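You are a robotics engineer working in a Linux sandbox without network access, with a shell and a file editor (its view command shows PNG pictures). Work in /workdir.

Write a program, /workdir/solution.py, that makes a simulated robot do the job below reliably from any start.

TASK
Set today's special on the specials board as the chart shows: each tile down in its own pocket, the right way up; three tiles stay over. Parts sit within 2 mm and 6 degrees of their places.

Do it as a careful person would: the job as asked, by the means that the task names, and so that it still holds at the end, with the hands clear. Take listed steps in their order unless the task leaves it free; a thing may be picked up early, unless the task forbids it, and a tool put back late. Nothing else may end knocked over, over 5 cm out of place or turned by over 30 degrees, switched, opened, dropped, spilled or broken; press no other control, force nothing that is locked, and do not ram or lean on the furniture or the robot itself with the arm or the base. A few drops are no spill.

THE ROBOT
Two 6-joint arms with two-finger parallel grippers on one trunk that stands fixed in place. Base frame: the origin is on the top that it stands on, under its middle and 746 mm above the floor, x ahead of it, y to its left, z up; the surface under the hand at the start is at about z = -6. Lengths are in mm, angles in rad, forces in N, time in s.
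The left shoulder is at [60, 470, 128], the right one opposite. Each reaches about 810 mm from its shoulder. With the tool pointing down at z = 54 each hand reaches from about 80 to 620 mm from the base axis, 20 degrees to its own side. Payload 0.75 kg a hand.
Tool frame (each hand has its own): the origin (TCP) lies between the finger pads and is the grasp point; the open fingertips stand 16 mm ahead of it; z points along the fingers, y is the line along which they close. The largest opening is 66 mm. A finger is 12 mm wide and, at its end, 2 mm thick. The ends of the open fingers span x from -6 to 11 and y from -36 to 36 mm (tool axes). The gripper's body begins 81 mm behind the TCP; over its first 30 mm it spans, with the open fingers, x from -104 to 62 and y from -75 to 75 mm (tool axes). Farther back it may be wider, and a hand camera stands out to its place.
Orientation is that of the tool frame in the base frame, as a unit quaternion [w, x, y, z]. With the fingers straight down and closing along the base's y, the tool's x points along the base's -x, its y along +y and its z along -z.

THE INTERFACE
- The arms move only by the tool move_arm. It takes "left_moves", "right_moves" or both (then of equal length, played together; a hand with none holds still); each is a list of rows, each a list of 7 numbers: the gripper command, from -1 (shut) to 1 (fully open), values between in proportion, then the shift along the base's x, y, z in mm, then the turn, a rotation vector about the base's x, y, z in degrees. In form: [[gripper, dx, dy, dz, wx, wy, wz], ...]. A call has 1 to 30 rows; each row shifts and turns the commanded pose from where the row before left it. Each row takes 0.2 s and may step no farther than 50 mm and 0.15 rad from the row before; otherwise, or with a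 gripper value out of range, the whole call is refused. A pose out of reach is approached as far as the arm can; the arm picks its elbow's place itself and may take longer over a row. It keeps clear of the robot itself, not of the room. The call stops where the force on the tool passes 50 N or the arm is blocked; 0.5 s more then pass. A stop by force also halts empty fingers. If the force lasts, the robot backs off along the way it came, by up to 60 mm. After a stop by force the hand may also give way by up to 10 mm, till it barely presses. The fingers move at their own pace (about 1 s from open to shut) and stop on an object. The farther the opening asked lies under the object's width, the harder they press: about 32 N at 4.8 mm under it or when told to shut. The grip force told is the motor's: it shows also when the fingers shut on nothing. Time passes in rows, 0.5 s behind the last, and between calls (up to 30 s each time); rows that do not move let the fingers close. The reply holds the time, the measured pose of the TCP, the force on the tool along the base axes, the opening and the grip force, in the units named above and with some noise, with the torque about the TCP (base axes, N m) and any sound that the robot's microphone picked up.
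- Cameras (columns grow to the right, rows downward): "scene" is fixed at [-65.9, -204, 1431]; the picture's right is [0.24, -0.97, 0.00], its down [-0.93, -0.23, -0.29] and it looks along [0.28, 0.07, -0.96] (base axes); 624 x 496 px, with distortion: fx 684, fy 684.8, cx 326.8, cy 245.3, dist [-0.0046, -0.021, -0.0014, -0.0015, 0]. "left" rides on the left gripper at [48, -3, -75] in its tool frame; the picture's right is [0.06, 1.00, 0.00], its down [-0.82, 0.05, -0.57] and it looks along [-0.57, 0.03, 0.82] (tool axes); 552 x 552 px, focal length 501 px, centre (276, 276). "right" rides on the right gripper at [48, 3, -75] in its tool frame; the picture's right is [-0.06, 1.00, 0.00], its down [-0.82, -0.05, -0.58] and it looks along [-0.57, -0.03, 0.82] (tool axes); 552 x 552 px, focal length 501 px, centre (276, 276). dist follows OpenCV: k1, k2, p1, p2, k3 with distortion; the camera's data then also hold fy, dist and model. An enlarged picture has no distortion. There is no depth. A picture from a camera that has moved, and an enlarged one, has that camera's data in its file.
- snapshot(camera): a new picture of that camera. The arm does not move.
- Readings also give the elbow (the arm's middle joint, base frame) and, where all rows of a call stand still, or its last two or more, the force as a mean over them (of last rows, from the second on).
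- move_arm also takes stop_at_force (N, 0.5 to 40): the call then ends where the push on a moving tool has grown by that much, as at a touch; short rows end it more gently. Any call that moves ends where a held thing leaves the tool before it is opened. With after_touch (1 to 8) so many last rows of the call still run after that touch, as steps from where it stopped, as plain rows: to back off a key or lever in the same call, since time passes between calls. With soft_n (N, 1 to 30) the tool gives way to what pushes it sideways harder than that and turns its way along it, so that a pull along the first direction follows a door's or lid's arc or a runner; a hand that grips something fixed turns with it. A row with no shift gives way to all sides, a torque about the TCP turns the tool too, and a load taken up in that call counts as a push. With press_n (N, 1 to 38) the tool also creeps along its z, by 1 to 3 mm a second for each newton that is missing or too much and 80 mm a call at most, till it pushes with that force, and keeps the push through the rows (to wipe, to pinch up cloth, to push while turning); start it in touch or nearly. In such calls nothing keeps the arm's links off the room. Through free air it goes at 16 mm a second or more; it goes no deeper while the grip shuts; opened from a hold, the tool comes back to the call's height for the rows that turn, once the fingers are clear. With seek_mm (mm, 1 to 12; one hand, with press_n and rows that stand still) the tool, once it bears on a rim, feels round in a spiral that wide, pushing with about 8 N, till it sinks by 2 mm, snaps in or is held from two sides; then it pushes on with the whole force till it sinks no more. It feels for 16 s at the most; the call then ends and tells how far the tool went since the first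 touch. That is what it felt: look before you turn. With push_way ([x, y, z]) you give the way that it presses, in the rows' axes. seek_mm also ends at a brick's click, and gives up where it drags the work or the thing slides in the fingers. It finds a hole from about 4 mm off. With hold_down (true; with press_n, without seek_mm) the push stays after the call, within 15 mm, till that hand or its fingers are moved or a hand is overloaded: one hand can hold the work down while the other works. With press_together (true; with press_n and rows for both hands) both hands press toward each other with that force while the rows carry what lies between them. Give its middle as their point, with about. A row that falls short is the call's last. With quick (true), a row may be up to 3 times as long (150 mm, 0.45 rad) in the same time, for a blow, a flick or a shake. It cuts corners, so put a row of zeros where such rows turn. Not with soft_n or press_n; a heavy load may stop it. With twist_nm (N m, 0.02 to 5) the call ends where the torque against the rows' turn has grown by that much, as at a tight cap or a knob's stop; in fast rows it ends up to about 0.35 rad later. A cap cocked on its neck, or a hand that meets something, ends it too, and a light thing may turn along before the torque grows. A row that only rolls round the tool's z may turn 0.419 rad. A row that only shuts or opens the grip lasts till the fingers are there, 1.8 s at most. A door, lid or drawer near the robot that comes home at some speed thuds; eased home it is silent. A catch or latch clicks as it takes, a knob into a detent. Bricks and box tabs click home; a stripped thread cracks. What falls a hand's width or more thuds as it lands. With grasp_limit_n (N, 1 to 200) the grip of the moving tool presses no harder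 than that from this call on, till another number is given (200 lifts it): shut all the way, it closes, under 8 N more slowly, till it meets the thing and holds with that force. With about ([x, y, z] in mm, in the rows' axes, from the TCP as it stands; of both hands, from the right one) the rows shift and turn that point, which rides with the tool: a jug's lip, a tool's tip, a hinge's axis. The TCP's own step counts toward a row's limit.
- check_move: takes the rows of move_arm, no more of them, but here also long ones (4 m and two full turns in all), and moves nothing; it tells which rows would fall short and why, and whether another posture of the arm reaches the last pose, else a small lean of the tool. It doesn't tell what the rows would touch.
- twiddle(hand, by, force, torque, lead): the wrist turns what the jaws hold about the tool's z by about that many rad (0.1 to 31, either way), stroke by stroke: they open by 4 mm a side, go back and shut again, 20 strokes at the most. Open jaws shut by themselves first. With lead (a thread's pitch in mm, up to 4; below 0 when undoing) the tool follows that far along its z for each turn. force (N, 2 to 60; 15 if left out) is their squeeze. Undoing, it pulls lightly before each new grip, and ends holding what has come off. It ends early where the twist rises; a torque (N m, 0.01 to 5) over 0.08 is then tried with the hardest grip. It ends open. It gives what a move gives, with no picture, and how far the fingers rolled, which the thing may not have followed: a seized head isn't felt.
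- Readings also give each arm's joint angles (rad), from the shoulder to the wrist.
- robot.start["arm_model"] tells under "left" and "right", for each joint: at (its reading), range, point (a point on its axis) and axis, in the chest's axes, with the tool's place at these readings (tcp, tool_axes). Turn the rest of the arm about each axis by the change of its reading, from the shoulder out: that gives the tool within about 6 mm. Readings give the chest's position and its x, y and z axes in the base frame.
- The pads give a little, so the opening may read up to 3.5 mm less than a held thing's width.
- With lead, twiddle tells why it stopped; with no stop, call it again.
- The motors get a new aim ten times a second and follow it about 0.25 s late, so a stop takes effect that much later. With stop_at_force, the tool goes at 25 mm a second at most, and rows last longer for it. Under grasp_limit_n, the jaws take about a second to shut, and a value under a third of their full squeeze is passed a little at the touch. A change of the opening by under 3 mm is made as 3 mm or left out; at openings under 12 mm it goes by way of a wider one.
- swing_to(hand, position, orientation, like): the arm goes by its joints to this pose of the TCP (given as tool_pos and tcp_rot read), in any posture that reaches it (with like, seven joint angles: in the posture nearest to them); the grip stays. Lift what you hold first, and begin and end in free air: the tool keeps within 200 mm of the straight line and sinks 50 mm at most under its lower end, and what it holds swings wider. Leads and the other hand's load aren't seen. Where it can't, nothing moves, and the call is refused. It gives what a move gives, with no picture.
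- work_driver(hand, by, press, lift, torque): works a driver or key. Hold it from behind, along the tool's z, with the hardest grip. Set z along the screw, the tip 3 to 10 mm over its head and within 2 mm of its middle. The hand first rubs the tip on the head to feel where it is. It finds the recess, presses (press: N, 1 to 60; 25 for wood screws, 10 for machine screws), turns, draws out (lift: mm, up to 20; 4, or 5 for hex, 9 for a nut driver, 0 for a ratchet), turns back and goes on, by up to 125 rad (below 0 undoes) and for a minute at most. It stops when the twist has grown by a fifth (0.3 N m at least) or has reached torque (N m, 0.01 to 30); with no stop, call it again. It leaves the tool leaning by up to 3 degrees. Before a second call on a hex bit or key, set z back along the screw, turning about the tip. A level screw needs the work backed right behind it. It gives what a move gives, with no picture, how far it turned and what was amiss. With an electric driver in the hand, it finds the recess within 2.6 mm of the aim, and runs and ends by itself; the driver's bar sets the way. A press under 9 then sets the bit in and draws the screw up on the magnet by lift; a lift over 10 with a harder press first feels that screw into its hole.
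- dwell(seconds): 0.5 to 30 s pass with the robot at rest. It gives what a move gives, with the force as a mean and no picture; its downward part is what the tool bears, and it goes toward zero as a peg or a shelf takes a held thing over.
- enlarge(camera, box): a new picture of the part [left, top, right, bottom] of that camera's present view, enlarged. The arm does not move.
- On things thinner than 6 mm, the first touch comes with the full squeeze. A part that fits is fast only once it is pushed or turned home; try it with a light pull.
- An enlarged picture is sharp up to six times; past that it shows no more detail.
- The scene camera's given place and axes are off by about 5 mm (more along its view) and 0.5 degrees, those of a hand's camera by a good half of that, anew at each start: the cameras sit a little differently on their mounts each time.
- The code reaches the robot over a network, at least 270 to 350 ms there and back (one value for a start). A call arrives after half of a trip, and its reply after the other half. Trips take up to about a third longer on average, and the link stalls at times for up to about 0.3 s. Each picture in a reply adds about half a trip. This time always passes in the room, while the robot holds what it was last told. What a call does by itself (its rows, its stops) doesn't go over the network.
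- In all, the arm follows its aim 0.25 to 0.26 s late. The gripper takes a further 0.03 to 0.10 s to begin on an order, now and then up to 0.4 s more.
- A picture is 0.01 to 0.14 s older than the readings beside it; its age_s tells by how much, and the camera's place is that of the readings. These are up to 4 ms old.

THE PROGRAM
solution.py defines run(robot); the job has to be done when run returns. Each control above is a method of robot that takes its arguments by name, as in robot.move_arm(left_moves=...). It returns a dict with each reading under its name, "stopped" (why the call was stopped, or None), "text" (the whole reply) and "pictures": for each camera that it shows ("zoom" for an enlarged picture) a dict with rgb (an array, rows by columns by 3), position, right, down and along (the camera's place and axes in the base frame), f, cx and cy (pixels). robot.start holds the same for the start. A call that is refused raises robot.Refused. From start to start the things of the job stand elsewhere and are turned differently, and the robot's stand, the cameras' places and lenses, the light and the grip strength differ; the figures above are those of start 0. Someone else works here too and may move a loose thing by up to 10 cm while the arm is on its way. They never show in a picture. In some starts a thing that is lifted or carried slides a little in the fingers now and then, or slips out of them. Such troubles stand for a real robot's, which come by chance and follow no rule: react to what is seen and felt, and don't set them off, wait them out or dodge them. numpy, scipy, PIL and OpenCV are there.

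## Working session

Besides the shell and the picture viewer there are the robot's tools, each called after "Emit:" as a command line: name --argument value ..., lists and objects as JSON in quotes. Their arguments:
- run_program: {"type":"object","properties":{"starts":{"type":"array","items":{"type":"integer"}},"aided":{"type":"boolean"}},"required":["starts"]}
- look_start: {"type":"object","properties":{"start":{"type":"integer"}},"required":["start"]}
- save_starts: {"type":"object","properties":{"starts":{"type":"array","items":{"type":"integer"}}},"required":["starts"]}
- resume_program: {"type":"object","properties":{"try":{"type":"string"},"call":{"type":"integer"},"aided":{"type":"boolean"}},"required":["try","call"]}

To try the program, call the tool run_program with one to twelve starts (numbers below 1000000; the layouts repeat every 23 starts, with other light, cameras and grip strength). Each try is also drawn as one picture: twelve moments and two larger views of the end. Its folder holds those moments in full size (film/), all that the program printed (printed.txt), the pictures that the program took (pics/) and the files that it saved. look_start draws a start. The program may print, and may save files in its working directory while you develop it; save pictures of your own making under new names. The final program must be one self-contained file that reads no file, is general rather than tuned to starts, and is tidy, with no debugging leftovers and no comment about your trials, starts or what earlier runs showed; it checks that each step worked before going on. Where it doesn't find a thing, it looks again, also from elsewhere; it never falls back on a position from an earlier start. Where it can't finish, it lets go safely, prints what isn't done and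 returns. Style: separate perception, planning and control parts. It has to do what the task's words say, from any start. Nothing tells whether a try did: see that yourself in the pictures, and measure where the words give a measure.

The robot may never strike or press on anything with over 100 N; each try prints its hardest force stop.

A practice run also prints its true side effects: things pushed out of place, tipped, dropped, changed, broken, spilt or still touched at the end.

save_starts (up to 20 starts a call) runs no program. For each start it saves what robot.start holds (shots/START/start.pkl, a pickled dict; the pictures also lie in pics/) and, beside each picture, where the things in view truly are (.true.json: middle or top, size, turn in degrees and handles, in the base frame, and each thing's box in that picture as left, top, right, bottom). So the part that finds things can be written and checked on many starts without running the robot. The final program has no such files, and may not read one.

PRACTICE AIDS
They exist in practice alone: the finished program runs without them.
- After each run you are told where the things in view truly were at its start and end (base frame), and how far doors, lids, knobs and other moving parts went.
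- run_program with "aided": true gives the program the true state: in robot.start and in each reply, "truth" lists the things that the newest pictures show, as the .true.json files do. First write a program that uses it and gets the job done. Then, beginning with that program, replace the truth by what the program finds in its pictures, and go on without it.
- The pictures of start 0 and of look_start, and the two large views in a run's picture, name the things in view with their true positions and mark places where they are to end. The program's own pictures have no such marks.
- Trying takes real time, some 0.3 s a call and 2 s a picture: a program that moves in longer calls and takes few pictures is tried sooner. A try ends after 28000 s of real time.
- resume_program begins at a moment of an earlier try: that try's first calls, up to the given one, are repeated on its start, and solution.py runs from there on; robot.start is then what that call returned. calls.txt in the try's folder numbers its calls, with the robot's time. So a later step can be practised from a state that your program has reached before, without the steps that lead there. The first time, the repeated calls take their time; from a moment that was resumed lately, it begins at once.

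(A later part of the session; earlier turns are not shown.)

```bash
cd /workdir && cat src/g_plan* src/h_arm*
```

```text
# ======================================================================================
# Planning: clearance, routes, views and grasps
# ======================================================================================

FINGER_ROOM = 6.0             # between an open finger and the tile
GRIP_DEPTH = 10.0             # of the fingertips under the tile's face
TRAVEL_HEIGHT = 64.0          # of the fingertips over the table
HAND_MARGIN = 12.0
FOOT_ZONE = 200.0             # within this radius of an arm's foot its hand hasn't room for every turn
LEANS = (0.0, 0.14, -0.14, 0.28, -0.28, 0.42, -0.42, 0.56, -0.56)
GRIP_STYLES = (               # cant, twist, offset from the middle, cost against the square of a lean
    (0.0, 0.0, 0, 0.0), (0.0, 0.0, 8, 0.1), (0.0, 0.0, -8, 0.1), (0.2, 0.0, 0, 0.4), (-0.2, 0.0, 0, 0.4),
    (0.0, 0.4, 4, 0.4), (0.0, 0.4, -4, 0.4), (0.0, -0.4, 4, 0.4), (0.0, -0.4, -4, 0.4))
HAND_OVER_COST = 0.2
CALIBRATION_VIEWS = (         # roll, lean, cant, length of the view
    (-2.4, -0.45, -0.3, 220), (-1.8, 0.35, 0.3, 230), (-1.3, -0.45, 0.3, 220),
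    (-0.45, 0.35, -0.3, 230), (0.0, 0.3, 0.0, 330), (0.45, 0.35, 0.3, 230),
    (1.3, -0.45, -0.3, 220), (1.8, 0.35, -0.3, 230), (2.4, -0.45, 0.3, 220))


def box_points(low, high):
    return np.array(list(itertools.product(*np.linspace(low, high, 3).T)))


HAND = np.vstack([box_points([-40, -78, -130], [40, 78, -60]), box_points([-115, -28, -150], [-40, 28, -85]),
                  box_points([-40, -30, -230], [66, 30, -70])])


@dataclass
class Box:
    frame: np.ndarray
    low: tuple
    high: tuple
    rounding: float = 0.0

    def distance_to(self, points):
        local = apply(inverse(self.frame), points)
        return np.linalg.norm(local - np.clip(local, self.low, self.high), axis=1).min() - self.rounding


def clearance(points, boxes):
    return min((box.distance_to(points) for box in boxes), default=np.inf)


def tool_turn(heading, lean=0.0, cant=0.0):
    """The tool pointing down, its camera looking along heading, leant that way and canted aside."""
    return turn(UP * heading) @ turn([0, -lean, 0]) @ turn([cant, 0, 0]) @ DOWN


class Grip:
    """A way to hold a tile; even quarters take it by its top and bottom edges, as seating needs."""

    def __init__(self, quarter, lean, cant, twist, offset, cost):
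        heading = quarter * np.pi / 2
        rotation = tool_turn(heading + twist, lean, cant)
        depth = GRIP_DEPTH - 5 * abs(np.sin(lean)) - 5 * abs(cant)
        self.pose = pose(rotation, turn(UP * heading) @ [offset, 0, -depth] - rotation @ FINGERTIP)
        self.width = TILE[1 - quarter % 2]
        self.span = (self.width + 10 * abs(twist) + 10 * abs(cant)) / np.cos(twist)
        self.seats = not (cost or quarter % 2)
        self.cost = cost + lean ** 2 + (0 if self.seats else HAND_OVER_COST)


GRIPS = sorted((Grip(quarter, lean, *style) for style in GRIP_STYLES for lean in LEANS for quarter in range(4)),
               key=lambda grip: grip.cost)


def view_pose(model, point, length, rotation):
    """The tool's pose that shows the point in the part of the picture that the fingers leave free."""
    return pose(rotation, point - rotation @ apply(model.mount, unit([0, -0.15, 1]) * length))


@dataclass
class Grasp:
    model: ArmModel
    tool: np.ndarray
    grip: Grip
    cost: float


class Planner:
    def __init__(self, models, world):
        self.models, self.world = models, world

    def obstacles(self):
        """The layer that the tiles lie in, the robot's post, its arms' feet and the chart."""
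        table = self.world.table
        boxes = [Box(pose(), (-2e3, -2e3, -1e3), (2e3, 2e3, table + 35)), Box(pose(), (0, 0, 0), (0, 0, 1e3), 38)]
        boxes += [Box(pose(position=model.shoulder), (0, 0, -130), (0, 0, -10), 60) for model in self.models]
        if self.world.chart:
            corners = self.world.chart.corners(table)
            across, upward = corners[[1, 3]] - corners[0]
            axes = np.transpose(unit([across, upward, np.cross(across, upward)]))
            size = np.linalg.norm([across, upward], axis=1)
            boxes.append(Box(pose(axes, corners[0]), (0, 0, -120), (*size, 0)))
        return boxes

    def posture(self, model, tool, spare=8.0, seed=None):
        """The joints for a pose of the tool, if it is in reach and the hand is clear there."""
        if clearance(apply(tool, HAND), self.obstacles()) < HAND_MARGIN + spare / 2:
            return None
        return model.joints_for(tool, seed, spare)

    def reaches(self, model, tool, spare):
        """Whether the hand can come down to a pose and rise from it."""
        return all(self.posture(model, shifted(tool, UP * height), spare * share) is not None
                   for height, share in ((0, 1.0), (50, 0.3)))

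    def by_nearness(self, point):
        return sorted(self.models, key=lambda model: np.linalg.norm(model.shoulder - point))

    def porch(self, model, joints):
        """The stop, if any is needed, by which the hand comes straight in toward its arm's foot or goes out."""
        tool = model.tool(joints)
        outward, radius = model.from_foot(tool)
        if radius > FOOT_ZONE - 25:
            return []
        stop = self.posture(model, shifted(tool, outward * (FOOT_ZONE - radius) + UP * 15), 0, joints)
        return [] if stop is None else [stop]

    def route(self, model, start, goal):
        """Joints from start to goal on which the hand stays clear: straight, else by a detour."""
        obstacles = self.obstacles()
        needed = min(HAND_MARGIN, clearance(apply(model.tool(start), HAND), obstacles) - 2)
        first, last = [start, *self.porch(model, start)], [*self.porch(model, goal), goal]
        middle = (start + goal) / 2
        rotation = model.tool(middle)[:3, :3]
        detours = (self.posture(model, pose(rotation, [x, y * model.outward, z]), seed=middle)
                   for z in (90, 200) for x, y in ((300, 260), (380, 420), (300, 120)))
        for stops in itertools.chain([[]], ([stop] for stop in detours if stop is not None)):
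            legs = [model.line(*ends) for ends in itertools.pairwise(first + stops + last)]
            if all(legs) and all(clearance(apply(model.tool(joints), HAND), obstacles) >= needed
                                 for joints in itertools.chain(*legs)):
                return list(itertools.chain(*legs))
        return None

    def rest(self, model):
        """A posture beside the robot's post, out of the other arm's way and of the scene camera's view."""
        return model.joints_for(pose(tool_turn(-2.6 * model.outward), [40, 290 * model.outward, 250]))

    def view(self, model, point, length, liked):
        """The joints that show the point from this far, with the tool turned most as liked."""
        heading = heading_of(liked @ DOWN)
        turns = [tool_turn(heading + change, lean) for change in np.arange(-6, 6) * np.pi / 6
                 for lean in (-0.6, -0.3, 0.0, 0.3)]
        for rotation in sorted([liked, *turns], key=lambda other: -np.trace(other @ liked.T)):
            tool = view_pose(model, point, length, rotation)
            shortfall = self.world.table + TRAVEL_HEIGHT - apply(tool, FINGERTIP)[2]
            joints = self.posture(model, shifted(tool, UP * max(shortfall, 0)))
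            if joints is not None:
                return joints
        return None

    def calibration_views(self, model):
        """Postures over the near half of the board that differ in every joint."""
        point = apply(self.world.board, [-30 * model.outward, -25, 0])
        for roll, lean, cant, length in CALIBRATION_VIEWS:
            rotation = tool_turn(model.bearing(point) + roll * model.outward, lean, cant * model.outward)
            tool = view_pose(model, point, length, rotation)
            joints = self.posture(model, tool, 20)
            hand = apply(inverse(self.world.board) @ tool, HAND)
            if joints is not None and hand[:, 1].max() < BOARD_HALF[1] + 30:
                yield joints

    def next_move(self, failures, busy):
        """The loose tile to move next and its cell; busy is the model of the arm that is at work."""
        def cost(move):
            tile, cell = move
            seat = self.world.seat(cell)
            model = self.by_nearness(tile.frame[:3, 3])[0]
            blocked = any(distance(other.frame, seat) < 45 for other in self.world.loose if other is not tile)
            return (blocked, failures[cell] // 2, not self.world.over_board(tile.frame), model is not busy,
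                    -np.linalg.norm(seat[:3, 3] - model.shoulder))

        def stretch(tile, cell):
            seat = self.world.seat(cell)
            if self.world.over_board(tile.frame):
                return distance(seat, tile.frame)
            return np.sum((seat[:3, 3] - self.by_nearness(tile.frame[:3, 3])[0].shoulder) ** 2)

        moves = []
        for glyph in self.world.chart.glyphs:
            tiles = [tile for tile in self.world.loose if tile.glyph is glyph]
            cells = [cell for cell in self.world.open_cells if self.world.chart.cells[cell] is glyph]
            if tiles and cells:
                pairs = linear_sum_assignment([[stretch(tile, cell) for cell in cells] for tile in tiles])
                moves += [(tiles[tile], cells[cell]) for tile, cell in zip(*pairs)]
        return min(moves, key=cost, default=None)

    def grasps(self, tile, cell, dislike=lambda model, grip, direct: 0.0, spare=18.0):
        """The grasps of a tile bound for this cell, best first."""
        boxes = [Box(frame, -TILE * [0.5, 0.5, 1], TILE * [0.5, 0.5, 0]) for frame in self.world.tile_frames(tile)]
        if not self.world.over_board(tile.frame):
            boxes.append(Box(self.world.board, -np.r_[BOARD_HALF, BOARD_HEIGHT], np.r_[BOARD_HALF, 0]))
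        found = []
        for grip in GRIPS:
            while found and found[0].cost <= grip.cost:
                yield found.pop(0)
            tool, seating = tile.frame @ grip.pose, self.world.seat(cell) @ grip.pose
            for model in self.models:
                if not self.reaches(model, tool, spare):
                    continue
                room = clearance(apply(tool, finger_points(grip.span + 2 * FINGER_ROOM)), boxes)
                direct = grip.seats and self.reaches(model, seating, spare)
                rolls = model.roll(tool) ** 2 + direct * model.roll(seating) ** 2
                cost = (grip.cost + HAND_OVER_COST * (grip.seats and not direct)
                        + dislike(model, grip, direct) + 0.15 * max(0, 3 - room) + 0.001 * rolls)
                bisect.insort(found, Grasp(model, tool, grip, cost), key=lambda grasp: grasp.cost)
        yield from found

    def free_places(self):
        """Level poses for a tile on the bare table between the robot and the board, spot by spot."""
        board = self.world.board
        for gap, aside in itertools.product((55, 85, 115), sorted(range(-140, 141, 35), key=abs)):
            position = apply(board, [aside, -BOARD_HALF[1] - gap, TILE[2] - BOARD_HEIGHT])
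            if all(np.linalg.norm(frame[:3, 3] - position) > 70 for frame in self.world.tile_frames()):
                yield [flat_pose(position, heading_of(board) + eighth * np.pi / 4)
                       for eighth in (0, 4, 1, -1, 3, -3, 2, -2)]

    def resting_place(self, model, hold, cell):
        """Where to put down a tile held like this, so that it is best taken on to its cell.

        If the hand would lean too far with the tile level, the tile is put down on one edge.
        """
        def cost(place):
            onward = next(self.grasps(Tile(None, place, True), cell, spare=24), None)
            return onward.cost if onward else 1.0

        for spare, easing in ((18, 0.0), (10, 0.4), (2, 0.7)):
            tilt = pose(turn(easing * np.cross(UP, hold[:3, 2])))
            tilt[2, 3] = -TILE[2] - tile_corners(tilt)[:, 2].min()
            options = []
            for places in self.free_places():
                options += [(cost(place) + 0.001 * len(options), place @ tilt) for place in places
                            if self.reaches(model, place @ tilt @ hold, spare)]
                options.sort(key=lambda option: option[0])
                if options and options[0][0] < 0.12:
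                    break
            if options:
                return options[0][1]
        return None

# ======================================================================================
# Control: one arm
# ======================================================================================

FRICTION = np.array([4.5, 12.5, 6.5, 0.0, 0.0, 3.0]) / 1000     # how far a command leads a moving joint
LEAST_STEP = np.array([0.6, 1.0, 1.0, 2.0, 2.0, 4.0]) / 1000
SHOULDER = np.eye(len(JOINTS))[1]
SAG = SHOULDER * 0.065 / 1000                                   # for each mm that the wrist reaches out
FIRM_PUSH = 14.0              # N, well over what the joints' friction feigns
ROW_SHIFT, ROW_TURN, ROWS_IN_A_CALL = 48.0, 0.145, 30


class Mishap(Exception):
    """A step didn't work out."""


def call(robot, control, **arguments):
    try:
        return getattr(robot, control)(**arguments)
    except robot.Refused as refusal:
        raise Mishap(f"{control} was refused: {refusal}") from None


class Arm:
    """Each move starts from the readings, so what the soft joints leave undone doesn't add up."""

    def __init__(self, robot, side):
        self.robot, self.side = robot, side
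        self.model = ArmModel(robot.start, side)
        self.lead = np.zeros(len(JOINTS))
        self.opening = OPEN
        self.read(robot.start)

    @property
    def tool(self):
        return self.model.tool(self.joints)

    @property
    def holding(self):
        return self.gap > self.opening + 4

    def read(self, reply):
        angles = np.array(reply[f"{self.side}_joint angles"])[JOINTS]
        told, jacobian = self.model.chain(angles)
        finer = np.linalg.lstsq(jacobian[:3], reply[f"{self.side}_tool_pos"] - told[:3, 3], rcond=None)[0]
        self.joints = angles + finer
        self.gap = reply[f"{self.side}_finger_gap"]
        self.push = reply[f"{self.side}_contact_force"][2]

    def picture(self):
        picture = Picture(call(self.robot, "snapshot", camera=self.side)["pictures"][self.side])
        joints = self.model.told_joints(picture.camera @ inverse(self.model.told_mount), self.joints)
        self.joints = self.joints if joints is None else joints
        self.model.place_camera(picture, self.joints, self.gap)
        return picture

    def rows(self, steps):
        gripper = 2 * self.opening / OPEN - 1
        return {f"{self.side}_moves": [np.r_[gripper, step[:3], np.degrees(step[3:])].tolist() for step in steps]}

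    def clears_foot(self, tool, spare):
        """Whether the robot, which keeps the hand off the arm's foot, lets it come down to this pose."""
        outward, radius = self.model.from_foot(tool)
        if radius > FOOT_ZONE + 40:
            return True
        stops = [self.model.joints_for(shifted(tool, outward * out + UP * up))
                 for out, up in ((110, 100), (-spare, 45), (-spare, 20), (-spare, -2))]
        if any(joints is None for joints in stops):
            return False
        commands = map(self.command_for, [*np.linspace(self.joints, stops[0], 4), *stops[1:]])
        steps = [difference(command, before) for before, command in itertools.pairwise(commands)]
        return "fall short" not in call(self.robot, "check_move", **self.rows(steps))["text"]

    def play(self, steps):
        for first in range(0, len(steps), ROWS_IN_A_CALL):
            reply = call(self.robot, "move_arm", **self.rows(steps[first:first + ROWS_IN_A_CALL]))
            self.read(reply)
            if reply["stopped"]:
                raise Mishap(reply["stopped"])

    def command_for(self, joints):
        wrist = apply(self.model.tool(joints), WRIST) - self.model.shoulder
        return self.model.chain(joints + self.lead - SAG * np.hypot(*wrist[:2]))[0]

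    def follow(self, path):
        commands = [self.command_for(self.joints)]
        for before, joints in itertools.pairwise([self.joints, *path]):
            self.lead = np.where(abs(joints - before) > LEAST_STEP, np.sign(joints - before) * FRICTION, self.lead)
            commands.append(self.command_for(joints))
        steps = []
        for before, command in itertools.pairwise(commands):
            step = difference(command, before)
            parts = int(max(np.linalg.norm(step[:3]) / ROW_SHIFT, np.linalg.norm(step[3:]) / ROW_TURN)) + 1
            steps += [step / parts] * parts
        self.play(steps)

    def way_to(self, goal):
        """Joints for a short, straight move, or None."""
        joints = self.model.joints_for(goal, self.joints)
        return None if joints is None else self.model.line(self.joints, joints)

    def lift(self, height):
        """Goes up, slanting away from the arm's foot where that is near; at full stretch, by the shoulder."""
        outward, radius = self.model.from_foot(self.tool)
        goal = shifted(self.tool, (UP + 0.35 * outward * (radius < FOOT_ZONE)) * height)
        self.follow(self.way_to(goal) or [self.joints - SHOULDER * height / radius])

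    def creep(self, step):
        """A step of a few mm; the wrist, which moves in jerks, only joins in where it has to turn."""
        jacobian = self.model.chain(self.joints + self.model.errors[:6])[1]
        count = 6 if np.linalg.norm(step[3:]) > 0.009 else 3
        change = np.linalg.solve(jacobian[:count, :count], step[:count])
        self.follow([self.joints + np.pad(change, (0, 6 - count)) / max(1.0, abs(change).max() / 0.1)])

    def settle(self, goal, tolerance):
        """Brings the tool to a pose in free air, sideways to within the tolerance if it will."""
        if distance(goal, self.tool) > 6:
            path = self.way_to(goal)
            if not path:
                raise Mishap("a pose is out of reach")
            self.follow(path)
        for _ in range(8):
            miss = difference(goal, self.tool)
            if np.hypot(*miss[:2]) < tolerance and abs(miss[2]) < 1 + tolerance and np.linalg.norm(miss[3:]) < 0.016:
                break
            self.creep(0.7 * miss)
        if distance(goal, self.tool) > 4 + tolerance:
            raise Mishap("the hand is held off its goal")

    def lower(self, goal, stride):
        """Goes down to a pose in strides, or till it bears on something; returns the height left."""
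        stalls = 0
        while stalls < 2 and self.push < FIRM_PUSH and self.tool[2, 3] > goal[2, 3] + 1.0:
            height = self.tool[2, 3]
            step = difference(goal, self.tool)
            step *= min(0.8, stride / -step[2])
            self.creep(step)
            stalls = stalls + 1 if height - self.tool[2, 3] < -0.3 * step[2] else 0
        return self.tool[2, 3] - goal[2, 3]

    def pause(self):
        self.play([np.zeros(6)] * 3)

    def set_opening(self, opening):
        self.opening = float(opening)
        self.pause()
```

```bash
cd /workdir && cat src/i_job* && cat dev/inject.py dev/build.py
```

```text
# ======================================================================================
# Control: the job
# ======================================================================================

WORK_MIDDLE = flat_pose([380, 0, 12], -np.pi / 2)       # the board is sought around here, facing the robot
SCENE_PATCHES = list(itertools.product((245, 535), (435, 145, -145, -435)))
HAND_PATCHES = list(itertools.product((190, 380, 570), range(-495, 496, 165)))
AROUND = ((0, 0, 0.0), (0, 0, 1.6), (70, 0, -1.6), (0, 70, 0.0), (-70, 0, 1.6), (0, -70, 2.8))
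CLOSE_VIEW, WIDE_VIEW = 170.0, 320.0
MOST_MISHAPS = 20


class Job:
    def __init__(self, robot):
        self.robot = robot
        self.arms = {arm.model: arm for arm in (Arm(robot, "left"), Arm(robot, "right"))}
        self.world = World(WORK_MIDDLE)
        self.planner = Planner(list(self.arms), self.world)
        self.scene_correction = pose()
        self.mishaps = 0
        self.grips_tried = Counter()
        self.hand_overs = Counter()
        self.arm = None       # the arm at work; the other one rests
        self.held = None      # the tile in its hand, with its pose in the tool frame

    # ---- moving about

    def rise(self):
        shortfall = self.world.table + TRAVEL_HEIGHT - apply(self.arm.tool, FINGERTIP)[2]
        if shortfall > 6:
            self.arm.lift(shortfall)

    def travel(self, joints):
        self.rise()
        path = None if joints is None else self.planner.route(self.arm.model, self.arm.joints, joints)
        if not path:
            raise Mishap("the hand has no clear way")
        self.arm.follow(path)

    def use(self, model):
        """Puts this arm to work, or none, after taking the one at work to its rest."""
        if self.arm and self.arm.model is not model:
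            self.travel(self.planner.rest(self.arm.model))
        self.arm = self.arms.get(model)

    # ---- looking

    def zoom(self, points):
        """The scene camera's enlarged picture of these points, if it has them in view."""
        self.use(None)
        scene = Picture(self.robot.start["pictures"]["scene"])
        pixels = np.clip(scene.project(apply(inverse(self.scene_correction), points)), 0, scene.grey.shape[::-1])
        if np.ptp(pixels, axis=0).min() < 30:
            return None
        box = [int(edge) for edge in (*pixels.min(axis=0), *pixels.max(axis=0))]
        picture = Picture(call(self.robot, "enlarge", camera="scene", box=box)["pictures"]["zoom"])
        picture.camera = self.scene_correction @ picture.camera
        return picture

    def look_from(self, model, joints):
        self.use(model)
        self.travel(joints)
        return self.arm.picture()

    def look(self, point, length, models=None, liked=None, roll=0.0):
        """A hand's picture of the point, by the first of these arms that can take one."""
        for model in models or self.planner.by_nearness(point):
            rotation = tool_turn(model.bearing(point) + roll, -0.3) if liked is None else liked
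            joints = self.planner.view(model, point, length, rotation)
            if joints is not None:
                return self.look_from(model, joints)
        return None

    def board_pictures(self):
        self.use(None)
        yield Picture(call(self.robot, "snapshot", camera="scene")["pictures"]["scene"])
        for model in self.arms:
            yield self.look(WORK_MIDDLE[:3, 3], 420, [model], tool_turn(0.0, -0.15))

    def find_board(self):
        """Finds the board, and calibrates both arms and the scene camera on it."""
        for overview in filter(None, self.board_pictures()):
            self.world.board = search_board(overview, WORK_MIDDLE, 200, 0.6)
            views = [(model, self.look_from(model, joints), self.arm.joints)
                     for model in self.arms for joints in self.planner.calibration_views(model)]
            board = calibrate_on_views(list(self.arms), views, self.world.board)
            if board is not None:
                break
        else:
            raise Mishap("the board wasn't found")
        self.world.board = board
        picture = self.zoom(apply(board, rectangle(170, 170)))
        if picture:
            fit = fit_board(picture, search_board(picture, board, 70, 0.1), [30] * 3 + [1e-3, 1e-3, 0.1])
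            if fit.support > 0.5:
                self.scene_correction = board @ inverse(fit.frame)

    def find_board_again(self):
        for roll in (0.0, 1.6, -1.6):
            picture = self.look(self.world.board[:3, 3], WIDE_VIEW, [self.arm.model], roll=roll)
            solids = [tile_corners(self.arm.tool @ self.held.frame, 4)] if self.held else []
            guess = picture and search_board(picture, self.world.board, 130, 0.6, solids)
            fit = picture and fit_board(picture, guess, [10, 10, 0.1, 1e-4, 1e-4, 0.1], self.world.seated,
                                        solids + [tile_corners(self.world.seat(cell, guess), 3) for cell in self.world.seated], 8)
            if fit and fit.support > 0.65:
                self.world.board = fit.frame
                return
        raise Mishap("the board is no longer to be seen")

    def chart_pictures(self):
        board = self.world.board
        for half in (190, 280, 420):
            yield self.zoom(apply(board, box_corners([-half, BOARD_HALF[1], -20], [half, 190 + half, half + 20])))
        for model, aside in itertools.product(self.arms, (40, 140, 240)):
            position = apply(board, [-aside * model.outward, -180, 245])
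            toward = apply(board, [0, 2 * BOARD_HALF[1], 0]) - position
            joints = self.planner.posture(model, pose(tool_turn(np.arctan2(toward[1], toward[0]), 0.3), position))
            if joints is not None:
                yield self.look_from(model, joints)

    def find_chart(self):
        self.world.chart = next(filter(None, map(read_chart, filter(None, self.chart_pictures()))), None)
        if self.world.chart is None:
            raise Mishap("the chart couldn't be read")

    def search(self, places, enough):
        """Looks at these places (x, y, roll of the hand) till the test says that it is enough."""
        for x, y, roll in places:
            if enough():
                return
            picture = self.look(np.array([x, y, self.world.table + TILE[2]]), WIDE_VIEW, roll=roll)
            if picture:
                self.world.note(picture)

    def search_everywhere(self, enough):
        """Surveys the table by the scene camera, and by the hands' cameras if that isn't enough."""
        for x, y in SCENE_PATCHES:
            picture = self.zoom(rectangle(170, 170) + [x, y, self.world.table + TILE[2]])
            if picture:
                self.world.note(picture)
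        self.search([(x, y, roll) for roll in (0.0, 2.0) for x, y in HAND_PATCHES], enough)

    # ---- taking a tile

    def sight_tile(self, picture, tile):
        """The tile as measured anew in this picture."""
        self.world.forget(tile)
        seen = self.world.note(picture) if picture else []
        matches = [other for other in seen if other.glyph is tile.glyph and other.exact and other in self.world.loose]
        nearest = min(matches, key=lambda other: distance(other.frame, tile.frame), default=None)
        return nearest if nearest and distance(nearest.frame, tile.frame) < 45 else None

    def plan_grasp(self, tile, cell):
        """Chooses a grasp and puts its arm to work."""
        def dislike(model, grip, direct):
            return (0.015 * (self.arms[model] is not self.arm) + 0.12 * self.grips_tried[cell, model, grip]
                    + (0 if direct else 0.15 * self.hand_overs[cell]))

        for spare in (18, 6):
            for grasp in self.planner.grasps(tile, cell, dislike, spare):
                self.use(grasp.model)
                if self.arm.clears_foot(grasp.tool, spare / 4):
                    return grasp
        self.world.forget(tile)
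        raise Mishap("a tile is out of reach")

    def approach(self, tile, cell):
        """Brings the open fingers over the tile, looking at it on the way."""
        grasp = self.plan_grasp(tile, cell)
        for liked in (grasp.tool[:3, :3], None):
            seen = self.sight_tile(self.look(tile.frame[:3, 3], CLOSE_VIEW, [grasp.model], liked), tile)
            if seen:
                break
        for _ in range(3):
            if seen is None:
                break
            tile, grasp = seen, self.plan_grasp(seen, cell)
            over = shifted(grasp.tool, tile.frame[:3, 2] * (GRIP_DEPTH + 10))
            self.grips_tried[cell, grasp.model, grasp.grip] += 1
            self.arm.opening = grasp.grip.span + 2 * FINGER_ROOM
            self.travel(self.planner.posture(grasp.model, shifted(over, UP * 20), 0))
            self.arm.settle(over, 2.0)
            seen = self.sight_tile(self.arm.picture(), tile)
            if seen and misfit(seen.frame, tile.frame) < 5:
                return seen, replace(grasp, tool=seen.frame @ inverse(tile.frame) @ grasp.tool)
        raise Mishap("a tile isn't where it was")

    def take(self, tile, cell):
        tile, grasp = self.approach(tile, cell)
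        self.arm.settle(shifted(grasp.tool, tile.frame[:3, 2] * (GRIP_DEPTH + 1)), 1.2)
        if self.arm.lower(grasp.tool, 7.0) > 4.5:
            raise Mishap("the fingers don't get down beside a tile")
        self.arm.set_opening(grasp.grip.width - 12)
        self.world.forget(tile)
        if not grasp.grip.width - 4.5 < self.arm.gap < grasp.grip.span + 1.5:
            raise Mishap("the fingers didn't close on a tile's edges")
        self.held = Tile(tile.glyph, inverse(self.arm.tool) @ tile.frame, False)
        self.rise()

    # ---- putting it down

    def check_grip(self):
        if not self.arm.holding:
            raise Mishap("a tile has slipped out of the fingers")

    def sight_held(self):
        """Measures how the tile sits in the hand; returns the picture."""
        glyph = self.held.glyph
        for _ in range(2):
            self.check_grip()
            picture = self.arm.picture()
            expected = self.arm.tool @ self.held.frame
            guesses = [frame for face in find_faces(picture, [glyph]) if face.glyph
                       for frame in face_poses(picture, face) if distance(frame, expected) < 25]
            frame = measure_tile(picture, glyph, guesses or [expected], held=True)
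            if frame is not None and np.linalg.norm(frame[:3, 3] - apply(self.arm.tool, FINGERTIP)) < 26:
                self.held.frame = inverse(self.arm.tool) @ frame
                return picture
            self.arm.pause()
        raise Mishap("the tile doesn't show in the hand")

    def sight_both(self, board):
        """Measures the held tile and the board in one picture; returns the board, or None if it has moved."""
        picture = self.sight_held()
        return self.world.board_in(picture, board, solids=[tile_corners(self.arm.tool @ self.held.frame, 1)])

    def tool_for(self, place, height=0.0):
        return shifted(place, UP * height) @ inverse(self.held.frame)

    def carry_over(self, place):
        height = self.world.table + TRAVEL_HEIGHT + GRIP_DEPTH - place[2, 3]
        self.travel(self.planner.posture(self.arm.model, self.tool_for(place, height), 0))

    def can_seat(self, cell):
        """Whether the tile is held by the middle of its top and bottom edges, and the arm reaches its seat."""
        fingertip = apply(inverse(self.held.frame), FINGERTIP)
        return (abs(self.held.frame[1, 1]) > 0.98 and abs(fingertip[0]) < 7
                and self.planner.reaches(self.arm.model, self.tool_for(self.world.seat(cell)), 8))

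    def try_seat(self, cell, board):
        """One go at lowering the held tile from just over its pocket; returns the board as last seen."""
        self.arm.settle(self.tool_for(self.world.seat(cell, board), POCKET_DEPTH + 3), 1.5)
        board = self.sight_both(board)
        if board is None:
            return None
        seat = self.world.seat(cell, board)
        self.arm.settle(self.tool_for(seat, POCKET_DEPTH + 2), 0.6)
        self.arm.lower(self.tool_for(seat, -0.8), 3.5)
        return self.sight_both(board)

    def insert(self, cell):
        """Lowers the held tile into its pocket, till a picture shows that it is down."""
        for _ in range(3):
            self.carry_over(self.world.seat(cell))
            board = self.sight_both(self.world.board)
            if board is not None:
                self.arm.settle(self.tool_for(self.world.seat(cell, board), TILE[2] + 5), 1.8)
            for _ in range(3):
                board = None if board is None else self.try_seat(cell, board)
                if board is not None and is_down(self.arm.tool @ self.held.frame, self.world.seat(cell, board)):
                    return
                self.arm.lift(POCKET_DEPTH + 2)
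            self.find_board_again()
        raise Mishap("a tile doesn't go into its pocket")

    def set_aside(self, cell):
        """Puts the held tile on the table, where it can be taken anew or by the other arm, and returns it."""
        place = self.planner.resting_place(self.arm.model, inverse(self.held.frame), cell)
        if place is None:
            raise Mishap("there is no room to put a tile down")
        self.carry_over(place)
        self.arm.settle(self.tool_for(place, 20), 3.0)
        self.arm.lower(self.tool_for(place, -1.0), 4.0)
        self.check_grip()
        self.let_go()
        return self.world.loose[-1]

    def let_go(self):
        if self.held and self.arm.holding:
            self.world.loose.append(Tile(self.held.glyph, self.arm.tool @ self.held.frame, False))
        self.held = None
        self.arm.set_opening(min(max(self.arm.gap, TILE[1]) + 2 * FINGER_ROOM, OPEN))

    def check_seat(self, cell):
        """Looks closely whether the cell's tile lies down in its pocket, from a second side if need be."""
        self.world.seated.discard(cell)
        models = [self.arm.model, *self.arms] if self.arm else None
        for liked in (self.arm and self.arm.tool[:3, :3], tool_turn(heading_of(self.world.board) + np.pi / 2, -0.15)):
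            picture = self.look(self.world.seat(cell)[:3, 3], CLOSE_VIEW - 20, models, liked)
            seen = self.world.note(picture) if picture else []
            board = self.world.board_in(picture, self.world.board, 3.0) if picture else None
            if board is None:
                self.find_board_again()
                continue
            self.world.board = flat_pose([*board[:2, 3], self.world.board[2, 3]], heading_of(board))
            for tile in seen:
                if tile.exact and self.world.is_seated(tile, cell, board):
                    self.world.forget(tile)
                    self.world.seated.add(cell)
                    return True
        return False

    # ---- the whole job

    def move_tile(self, tile, cell):
        """Takes a tile to its pocket, by way of the table where it needs another grip or the other hand."""
        for _ in range(4):
            self.take(tile, cell)
            self.sight_held()
            if self.can_seat(cell):
                break
            self.hand_overs[cell] += 1
            tile = self.set_aside(cell)
        else:
            raise Mishap("no grip takes a tile to its pocket")
        self.insert(cell)
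        self.let_go()
        if not self.check_seat(cell):
            raise Mishap("a tile doesn't lie in its pocket")

    def recover(self, cell, count):
        """Empties the hand, then looks around it till as many tiles as before are known."""
        if self.arm is None:
            return
        self.arm.pause()
        if self.held and self.arm.holding:
            self.set_aside(cell)
        else:
            self.let_go()
        x, y = self.arm.tool[:2, 3]
        self.search([(x + dx, y + dy, roll) for dx, dy, roll in AROUND], lambda: self.world.count(cell) >= count)

    def next_move(self, failures):
        return self.planner.next_move(failures, self.arm and self.arm.model)

    def inspect(self):
        """Checks the finished board from above, and from close by where that leaves a doubt."""
        picture = self.zoom(apply(self.world.board, rectangle(150, 150)))
        for cell in sorted(self.world.seated - (self.world.cells_shown_set(picture) if picture else set())):
            self.check_seat(cell)

    def attempt(self, step, *arguments):
        """Runs a step and tells whether it worked; too many mishaps end the job."""
        try:
            step(*arguments)
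        except Mishap:
            self.mishaps += 1
            if self.mishaps > MOST_MISHAPS:
                raise
            return False
        return True

    def work(self):
        for model in self.arms:
            self.use(model)
        self.find_board()
        self.find_chart()
        failures = Counter()
        for _ in range(4 * len(CELLS)):
            if not self.next_move(failures):
                self.attempt(self.search_everywhere, lambda: self.next_move(failures))
            move = self.next_move(failures)
            if move is None:
                raise Mishap("not all tiles were found")
            tile, cell = move
            count = self.world.count(cell)
            if not self.attempt(self.move_tile, tile, cell):
                failures[cell] += 1
                while not self.attempt(self.recover, cell, count):
                    pass
            while not self.world.open_cells:
                if self.attempt(self.inspect) and not self.world.open_cells:
                    return
        raise Mishap("the moves lead nowhere")

    def empty_hand(self):
        """Sets a tile that is still held on whatever lies under it."""
        if self.held and self.arm.holding:
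            height = tile_corners(self.arm.tool @ self.held.frame)[:, 2].min() - self.world.table
            with suppress(Mishap):
                self.arm.lower(shifted(self.arm.tool, -UP * height), 3.0)
            self.let_go()

    def withdraw(self):
        self.use(None)


def run(robot):
    job = Job(robot)
    for step in (job.work, job.empty_hand, job.withdraw):
        try:
            step()
        except Mishap as mishap:
            print(f"Stopped: {mishap}.")
    if job.world.chart is None:
        print("Not done: no tile is set.")
    elif job.world.open_cells:
        print("Not done:", ", ".join(f"row {row + 1} pocket {column + 1}" for row, column in job.world.open_cells))
    else:
        print("The board is set as the chart shows.")

# ---------------- development only: made-up troubles, to exercise the recovery paths
_rng=np.random.default_rng();_I=dict(carry=0,drop=0,take=0,ins=0)
MOST_MISHAPS=40
_co=Job.carry_over
def _carry(self,place):
    _I['carry']+=1;_I['drop']=_I['carry']%4==2 and _I['carry']<28
    try: return _co(self,place)
    finally: _I['drop']=0
Job.carry_over=_carry
_play=Arm.play
def _play2(self,steps):
    if _I['drop'] and len(steps)>4:
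        _I['drop']=0;k=min(len(steps),int(_rng.uniform(0.1,1.3)*len(steps))+1,24);o=self.opening;key=self.side+'_moves'
        stop=_rng.random()<0.7
        rows=self.rows(steps[:k]+[np.zeros(6)]*5)[key]
        for r in rows[max(k-1,0):k+2]: r[0]=2*(self.gap+7)/OPEN-1
        self.read(self.robot.move_arm(**{key:rows}));_p('INJECT drop',k,len(steps),stop,_s(self.tool))
        if stop: raise Mishap('made-up slip')
        steps=steps[k:]
    return _play(self,steps)
Arm.play=_play2
_take=Job.take
def _take2(self,tile,cell):
    _I['take']+=1
    if _I['take'] in (4,15):
        a=_rng.uniform(0,7);tile.frame=nudged(tile.frame,np.r_[95*np.cos(a),95*np.sin(a),0,0,0,.5]);_p('INJECT tile')
    return _take(self,tile,cell)
Job.take=_take2
_ins=Job.insert
def _ins2(self,cell):
    _I['ins']+=1
    if _I['ins'] in (5,13):
        a=_rng.uniform(0,7);r=_rng.choice([12,40,70]);old=self.world.board;self.world.board=nudged(old,np.r_[r*np.cos(a),r*np.sin(a),0,0,0,_rng.normal()*.08])
        if self.can_seat(cell): _p('INJECT board',r,a)
        else: self.world.board=old;_I['ins']-=1
    return _ins(self,cell)
Job.insert=_ins2
_cp=Job.chart_pictures
Job.chart_pictures=lambda self:itertools.chain(itertools.islice(_cp(self),3,None),_cp(self))
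import glob,sys
t='\n\n\n'.join(open(f).read().strip('\n') for f in sorted(glob.glob('/workdir/src/*.py')))+'\n'
if 'final' not in sys.argv:
    for x in sys.argv[1:]: t+=open(x).read()
    t+=open('/workdir/dev/trace.py').read()
compile(t,'solution.py','exec');open('/workdir/solution.py','w').write(t);print(t.count('\n'),'lines')
```

```bash
cd /workdir && cat dev/trace.py dev/lib.py dev/ed.py dev/stats.py dev/calls.py dev/pics.py
```

```text
# ---------------- development tracing (not part of the final program)
import pickle as _pk, time as _tm, traceback as _tb, functools as _ft
np.set_printoptions(suppress=True,precision=2,linewidth=200)
_F=open('trace.txt','w');_LOG=[];_S=dict(n=0,t=0,depth=0,job=None)
def _p(*a): print(f"{_S['n']:4d} {_S['t']:6.1f} "+' '*_S['depth'],*a,file=_F,flush=True)
def _d(a,b): d=difference(a,b);return np.r_[d[:3],np.degrees(d[3:])].round(1)
_TXT=['REUBEN','ON RYE',' $850 ']
def _g(g):
    ch=_S['job'].world.chart
    return next((_TXT[c[0]][c[1]] for c,x in ch.cells.items() if x is g),'?')
def _s(x):
    if isinstance(x,Tile): return f"<{_g(x.glyph)}{'!' if x.exact else ''} {_s(x.frame)}>"
    if isinstance(x,np.ndarray) and x.shape==(4,4): return f"{x[:3,3].round(1)} h{np.degrees(heading_of(x if x[2,2]>0 else x[:3,:3]@DOWN)):.1f} t{np.degrees(np.arccos(min(1,abs(x[2,2])))):.1f}"
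    if isinstance(x,np.ndarray) and x.shape==(3,3): return 'R'
    if isinstance(x,Grasp): return f"G({x.model.side} {_s(x.tool)} w{x.grip.span:.0f}c{x.cost:.2f})"
    if isinstance(x,Fit): return f"Fit({_s(x.frame)} s{x.support:.2f} n{x.count})"
    if isinstance(x,ArmModel): return x.side
    if isinstance(x,(list,tuple)): return '('+','.join(map(_s,x))+')'
    if isinstance(x,(Picture,Job,Arm,World,Planner,Face,Chart)): return type(x).__name__[0]
    if isinstance(x,float): return f'{x:.1f}'
    return str(x)
def _wrap(o,name,enter=True,args=True,post=None):
    f=o[name] if isinstance(o,dict) else getattr(o,name,None)
    if f is None: return
    @_ft.wraps(f)
    def g(*a,**k):
        if enter: _p(name,*(map(_s,a[1:]) if args else ()))
        _S['depth']+=1;n0=_S['n']
        try: r=f(*a,**k)
        except Mishap as e:
            if not getattr(e,'told',0): e.told=1;_p('MISHAP',e)
            raise
        finally: _S['depth']-=1
        if post: _p(name,f'[{_S["n"]-n0}]',post(r,*a))
        elif r is not None or not enter: _p(name,'->',_s(r))
        return r
    o.__setitem__(name,g) if isinstance(o,dict) else setattr(o,name,g)
for _n in 'find_board find_chart find_board_again search_everywhere move_tile take insert set_aside let_go check_seat recover inspect empty_hand withdraw look turn_over'.split(): _wrap(Job,_n)
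for _n in 'sight_tile plan_grasp'.split(): _wrap(Job,_n,False)
_wrap(Job,'sight_held',False,post=lambda r,j,*a:f"{j.held.frame[:3,3].round(1)} {np.degrees(turn_vector(j.held.frame[:3,:3]@DOWN@turn(UP*np.pi*(j.held.frame[1,1]<0)))).round(1)} gap {j.arm.gap}")
_wrap(Job,'sight_both',False,post=lambda r,j,b:None if r is None else f"tile-seat {_d(j.arm.tool@j.held.frame,j.world.seat(_S['cell'],r))} seat-known {_d(j.world.seat(_S['cell'],r),j.world.seat(_S['cell']))}")
_mt=Job.move_tile
def _move_tile(self,tile,cell): _S['cell']=cell;return _mt(self,tile,cell)
Job.move_tile=_move_tile
_wrap(World,'note',False)
_wrap(World,'is_seated',False,post=lambda r,w,t,c,b:f"{r} {_g(t.glyph)} {_d(t.frame,w.seat(c,b)) if distance(t.frame,w.seat(c,b))<20 else ''}")
_wrap(Arm,'settle',False,post=lambda r,a,g,t:_d(a.tool,g))
_wrap(Arm,'lower',False,post=lambda r,a,g,t:_d(a.tool,g))
_wrap(Arm,'set_opening',False,post=lambda r,a,o:f'{o} gap {a.gap}')
_wrap(Planner,'resting_place',False)
_cf=Arm.clears_foot
def _clears(s,t,sp):
    r=_cf(s,t,sp)
    if not r:_p('nofoot')
    return r
Arm.clears_foot=_clears
_wrap(globals(),'fit_board',False)
_wrap(globals(),'read_chart',False,post=lambda r,p:r and f"{len(r.cells)} {len(r.glyphs)} {r.corners(_S['job'].world.table).round().ravel()}")
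_wrap(globals(),'calibrate',False,post=lambda r,m,s,b:f"{_s(r[0])} {len(r[1])}/{len(s)} "+' '.join(str((x.errors*([1e3]*6+[1]*3+[1e3]*3)).round(1)) for x in m))
_pic=Arm.picture
def _picture(self):
    p=_pic(self);_LOG[-1]['cam']=(p.camera,p.fingers,self.tool);return p
Arm.picture=_picture
_init=Job.__init__
def _jinit(self,r): _S['job']=self;_init(self,r)
Job.__init__=_jinit
class _Robot:
    def __init__(s,r): s.r=r;s.start=r.start;s.Refused=r.Refused
    def __getattr__(s,n):
        def f(**k):
            r=getattr(s.r,n)(**k);_S['n']+=1;_S['t']=r.get('clock',_S['t'])
            _LOG.append(dict(n=_S['n'],name=n,kw=k,reply={**r,'pictures':{c:{a:b for a,b in p.items() if a!='rgb'} for c,p in r['pictures'].items()}}))
            if r.get('stopped'): _p('STOPPED',r['stopped'])
            extra=[l for l in r['text'].splitlines() if n=='move_arm' and not l.startswith(('clock','left','right','chest','truth'))]
            if extra: _p('TEXT',extra)
            return r
        return f
_run=run
def run(robot):
    t=_tm.time()
    try: _run(_Robot(robot))
    except Exception as e: _p(_tb.format_exc());print('CRASH (see trace.txt)',repr(e))
    finally:
        _p('END real',round(_tm.time()-t),'cpu',round(_tm.process_time()));_pk.dump((robot.start,_LOG),open('log.pkl','wb'))
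import glob,pickle,sys,time
sys.path.insert(0,'/workdir/dev')
for f in sorted(glob.glob('/workdir/src/*.py')): exec(compile(open(f).read(),f,'exec'))
from kin import Kin
np.set_printoptions(suppress=True,linewidth=200,precision=2)
def dec(p):
    p=dict(p)
    if p['rgb'].ndim<3: p['rgb']=cv2.imdecode(p['rgb'],1)
    return p
def load(s,run='005'):
    st,LOG=pickle.load(open(f'/workdir/runs/{run}_start{s}/log.pkl','rb'))
    out=[]
    for n,tag,kw,r,qc,last in LOG:
        if r['pictures']: out.append(dict(tag=tag,cam=kw['camera'],data=dec(list(r['pictures'].values())[0]),read=last,truth=r.get('truth'),qc=qc))
    return st,out
def things(t): return t if isinstance(t,list) else t['things']
def true_board(st):
    b=[t for t in things(st['truth']) if t['name']=='specials board'][0]
    return flat_pose([b['centre'][0],b['centre'][1],b['foot_top_z'][1]-1],np.radians(b['yaw']))
def sheet(ims,name,n=3,s=1.0):
    h=max(i.shape[0] for i in ims);w=max(i.shape[1] for i in ims)
    ims=[cv2.copyMakeBorder(np.clip(i if i.ndim==3 else np.dstack([i]*3),0,255).astype(np.uint8),0,h-i.shape[0],0,w-i.shape[1],0) for i in ims]
    while len(ims)%n: ims.append(ims[0]*0)
    im=np.vstack([np.hstack(ims[i:i+n]) for i in range(0,len(ims),n)])
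    cv2.imwrite('/workdir/view/'+name,cv2.resize(im,None,fx=s,fy=s,interpolation=cv2.INTER_AREA)[:,:,::-1])
def dots(im,px,c=(255,255,0),r=1):
    for p in px:
        if np.all(abs(p)<5000): cv2.circle(im,(int(round(p[0])),int(round(p[1]))),r,c,-1)
    return im
def loadrun(run):
    """start, {n: Picture}, LOG"""
    st,LOG=pickle.load(open(f'/workdir/runs/{run}/log.pkl','rb'))
    F=sorted((int(f.split('/')[-1].split('_')[0]),f) for f in glob.glob(f'/workdir/runs/{run}/pics/*.png'));F=[f for n,f in F if n>0]
    E=[e for e in LOG if e['reply']['pictures']]
    class D(dict):
        def __getitem__(s,n):
            e,f=dict.__getitem__(s,n);d=dict(list(e['reply']['pictures'].values())[0]);d['rgb']=cv2.imread(f)[:,:,::-1];p=Picture(d)
            if 'cam' in e:p.camera,p.fingers,p.tool=e['cam']
            return p
    if len(E)!=len(F):print('pictures',len(E),'files',len(F))
    return st,D({e['n']:(e,f) for e,f in zip(E,F)}),LOG
TXT=['REUBEN','ON RYE',' $850 ']
def chart_of(P):
    for n in P:
        e=dict.__getitem__(P,n)[0]
        if n>25 and (c:=read_chart(P[n])):
            nm={g:TXT[k[0]][k[1]] for k,g in c.cells.items()};nm[None]='?';return c,nm
def sub(f,a,b,n=1):
    f='/workdir/src/'+f
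    t=open(f).read();assert a in t,(f,a);open(f,'w').write(t.replace(a,b,n))
def between(f,a,b,new):
    """replace from the start of a up to (not including) b"""
    f='/workdir/src/'+f
    t=open(f).read();i=t.index(a);j=t.index(b,i+1) if b else len(t);open(f,'w').write(t[:i]+new+t[j:])
# python dev/stats.py 012   summary of each try of a run (traced builds)
import sys,glob,re,pickle,numpy as np
from collections import Counter
for d in sorted(glob.glob(f'/workdir/runs/{sys.argv[1]}_start*'),key=lambda d:int(d.split('start')[1])):
    T=open(d+'/trace.txt').read();L=T.splitlines()
    st,LOG=pickle.load(open(d+'/log.pkl','rb'))
    ins=[];cur=None;slides=[];prev=None
    for l in L:
        w=l.split()
        if len(w)<3: continue
        if w[2]=='insert': ins.append(0);cur=1
        if w[2] in('let_go','recover'): cur=None;prev=None
        if w[2]=='lower' and cur: ins[-1]+=1
        if w[2]=='sight_held':
            v=np.array(re.findall(r'-?\d+\.\d*',l.split(']',1)[1]),float)[:6]
            if prev is not None and (abs(v-prev)[:3].max()>1.3 or abs(v-prev)[3:].max()>4): slides.append((int(w[0]),(v-prev).round(1).tolist()))
            prev=v
    print(d.split('/')[-1],L[-1].strip(),'| goes',dict(Counter(ins)),'asides',T.count(' set_aside'),'checks',T.count('check_seat ('),'/',T.count('is_seated [0] True'),'refind',T.count('find_board_again'),'searches',T.count('search_everywhere'))
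    for l,n in Counter(re.sub(r'^ *\d+ +[\d.]+ +','',l)[:160] for l in L if re.search('MISHAP|STOPPED|TEXT|Traceback',l)).items(): print('    ',n,'x',l,[x.split()[0] for x in L if l in x][:6])
    if slides: print('     slides',slides[:6])
    if st.get('truth'):
        first={};T0=st['truth']
        n0=next((int(l.split()[0]) for l in L if 'move_tile' in l),0)
        seen={(t['name'],*t['centre'],t['yaw'],t['tilt']) for e in LOG[:n0] for t in e['reply'].get('truth') or []}
        S=sorted(seen);odd=[(a,b) for a in S for b in S if a<b and a[0]==b[0] and np.hypot(a[1]-b[1],a[2]-b[2])<(38 if 'board' not in a[0] else 150)]
        cnt=Counter(a[0] for a in S)
        if odd or cnt['letter tile']>11 or cnt['price tile']>4: print('     moved early',dict(cnt),odd[:3])
        B=[tuple(t['centre'][:2]+[t['yaw']]) for e in LOG for t in e['reply'].get('truth') or [] if t['name']=='specials board']
        if len(set(B))>1: print('     board',list(dict.fromkeys(B)))
# python dev/calls.py RUN a b : the move calls with readings
import sys,pickle,numpy as np
np.set_printoptions(suppress=True,precision=1,linewidth=220)
st,LOG=pickle.load(open(f'/workdir/runs/{sys.argv[1]}/log.pkl','rb'))
for e in LOG[int(sys.argv[2])-1:int(sys.argv[3])]:
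    if e['name']!='move_arm': print(e['n'],e['name'],e['reply']['text'][:90] if e['name']=='check_move' else '');continue
    k=[k for k in e['kw'] if k.endswith('_moves')][0];s=k[:-6];r=e['reply'];rows=np.array(e['kw'][k])
    print(e['n'],s[0],len(rows),rows[:,1:].sum(0),'pos',np.array(r[s+'_tool_pos']),'F',np.array(r[s+'_contact_force']),'q',np.round(r[s+'_joint angles'],3)[[0,1,3,4,5,6]].tolist(),'gap',r[s+'_finger_gap'])
# python dev/pics.py 009_start0 n1 n2-n3 ... [-c cols] [-s scale]   (numbers as in trace.txt)
exec(open('/workdir/dev/lib.py').read())
a=sys.argv[1:];c=4;s=0.7
if '-c' in a:i=a.index('-c');c=int(a[i+1]);del a[i:i+2]
if '-s' in a:i=a.index('-s');s=float(a[i+1]);del a[i:i+2]
ims=[]
for x in a:
    if 'start' in x: P=loadrun(x)[1];continue
    lo,hi=(map(int,x.split('-')) if '-' in x else (int(x),)*2)
    for n in range(lo,hi+1):
        if n in P:
            im=P[n].rgb.astype(np.uint8);k=552/max(im.shape[:2]);im=cv2.resize(im,None,fx=k,fy=k,interpolation=cv2.INTER_AREA);cv2.putText(im,str(n),(5,25),0,.9,(255,255,0),2);ims.append(im)
sheet(ims,'a.png',min(c,len(ims)),s)
```

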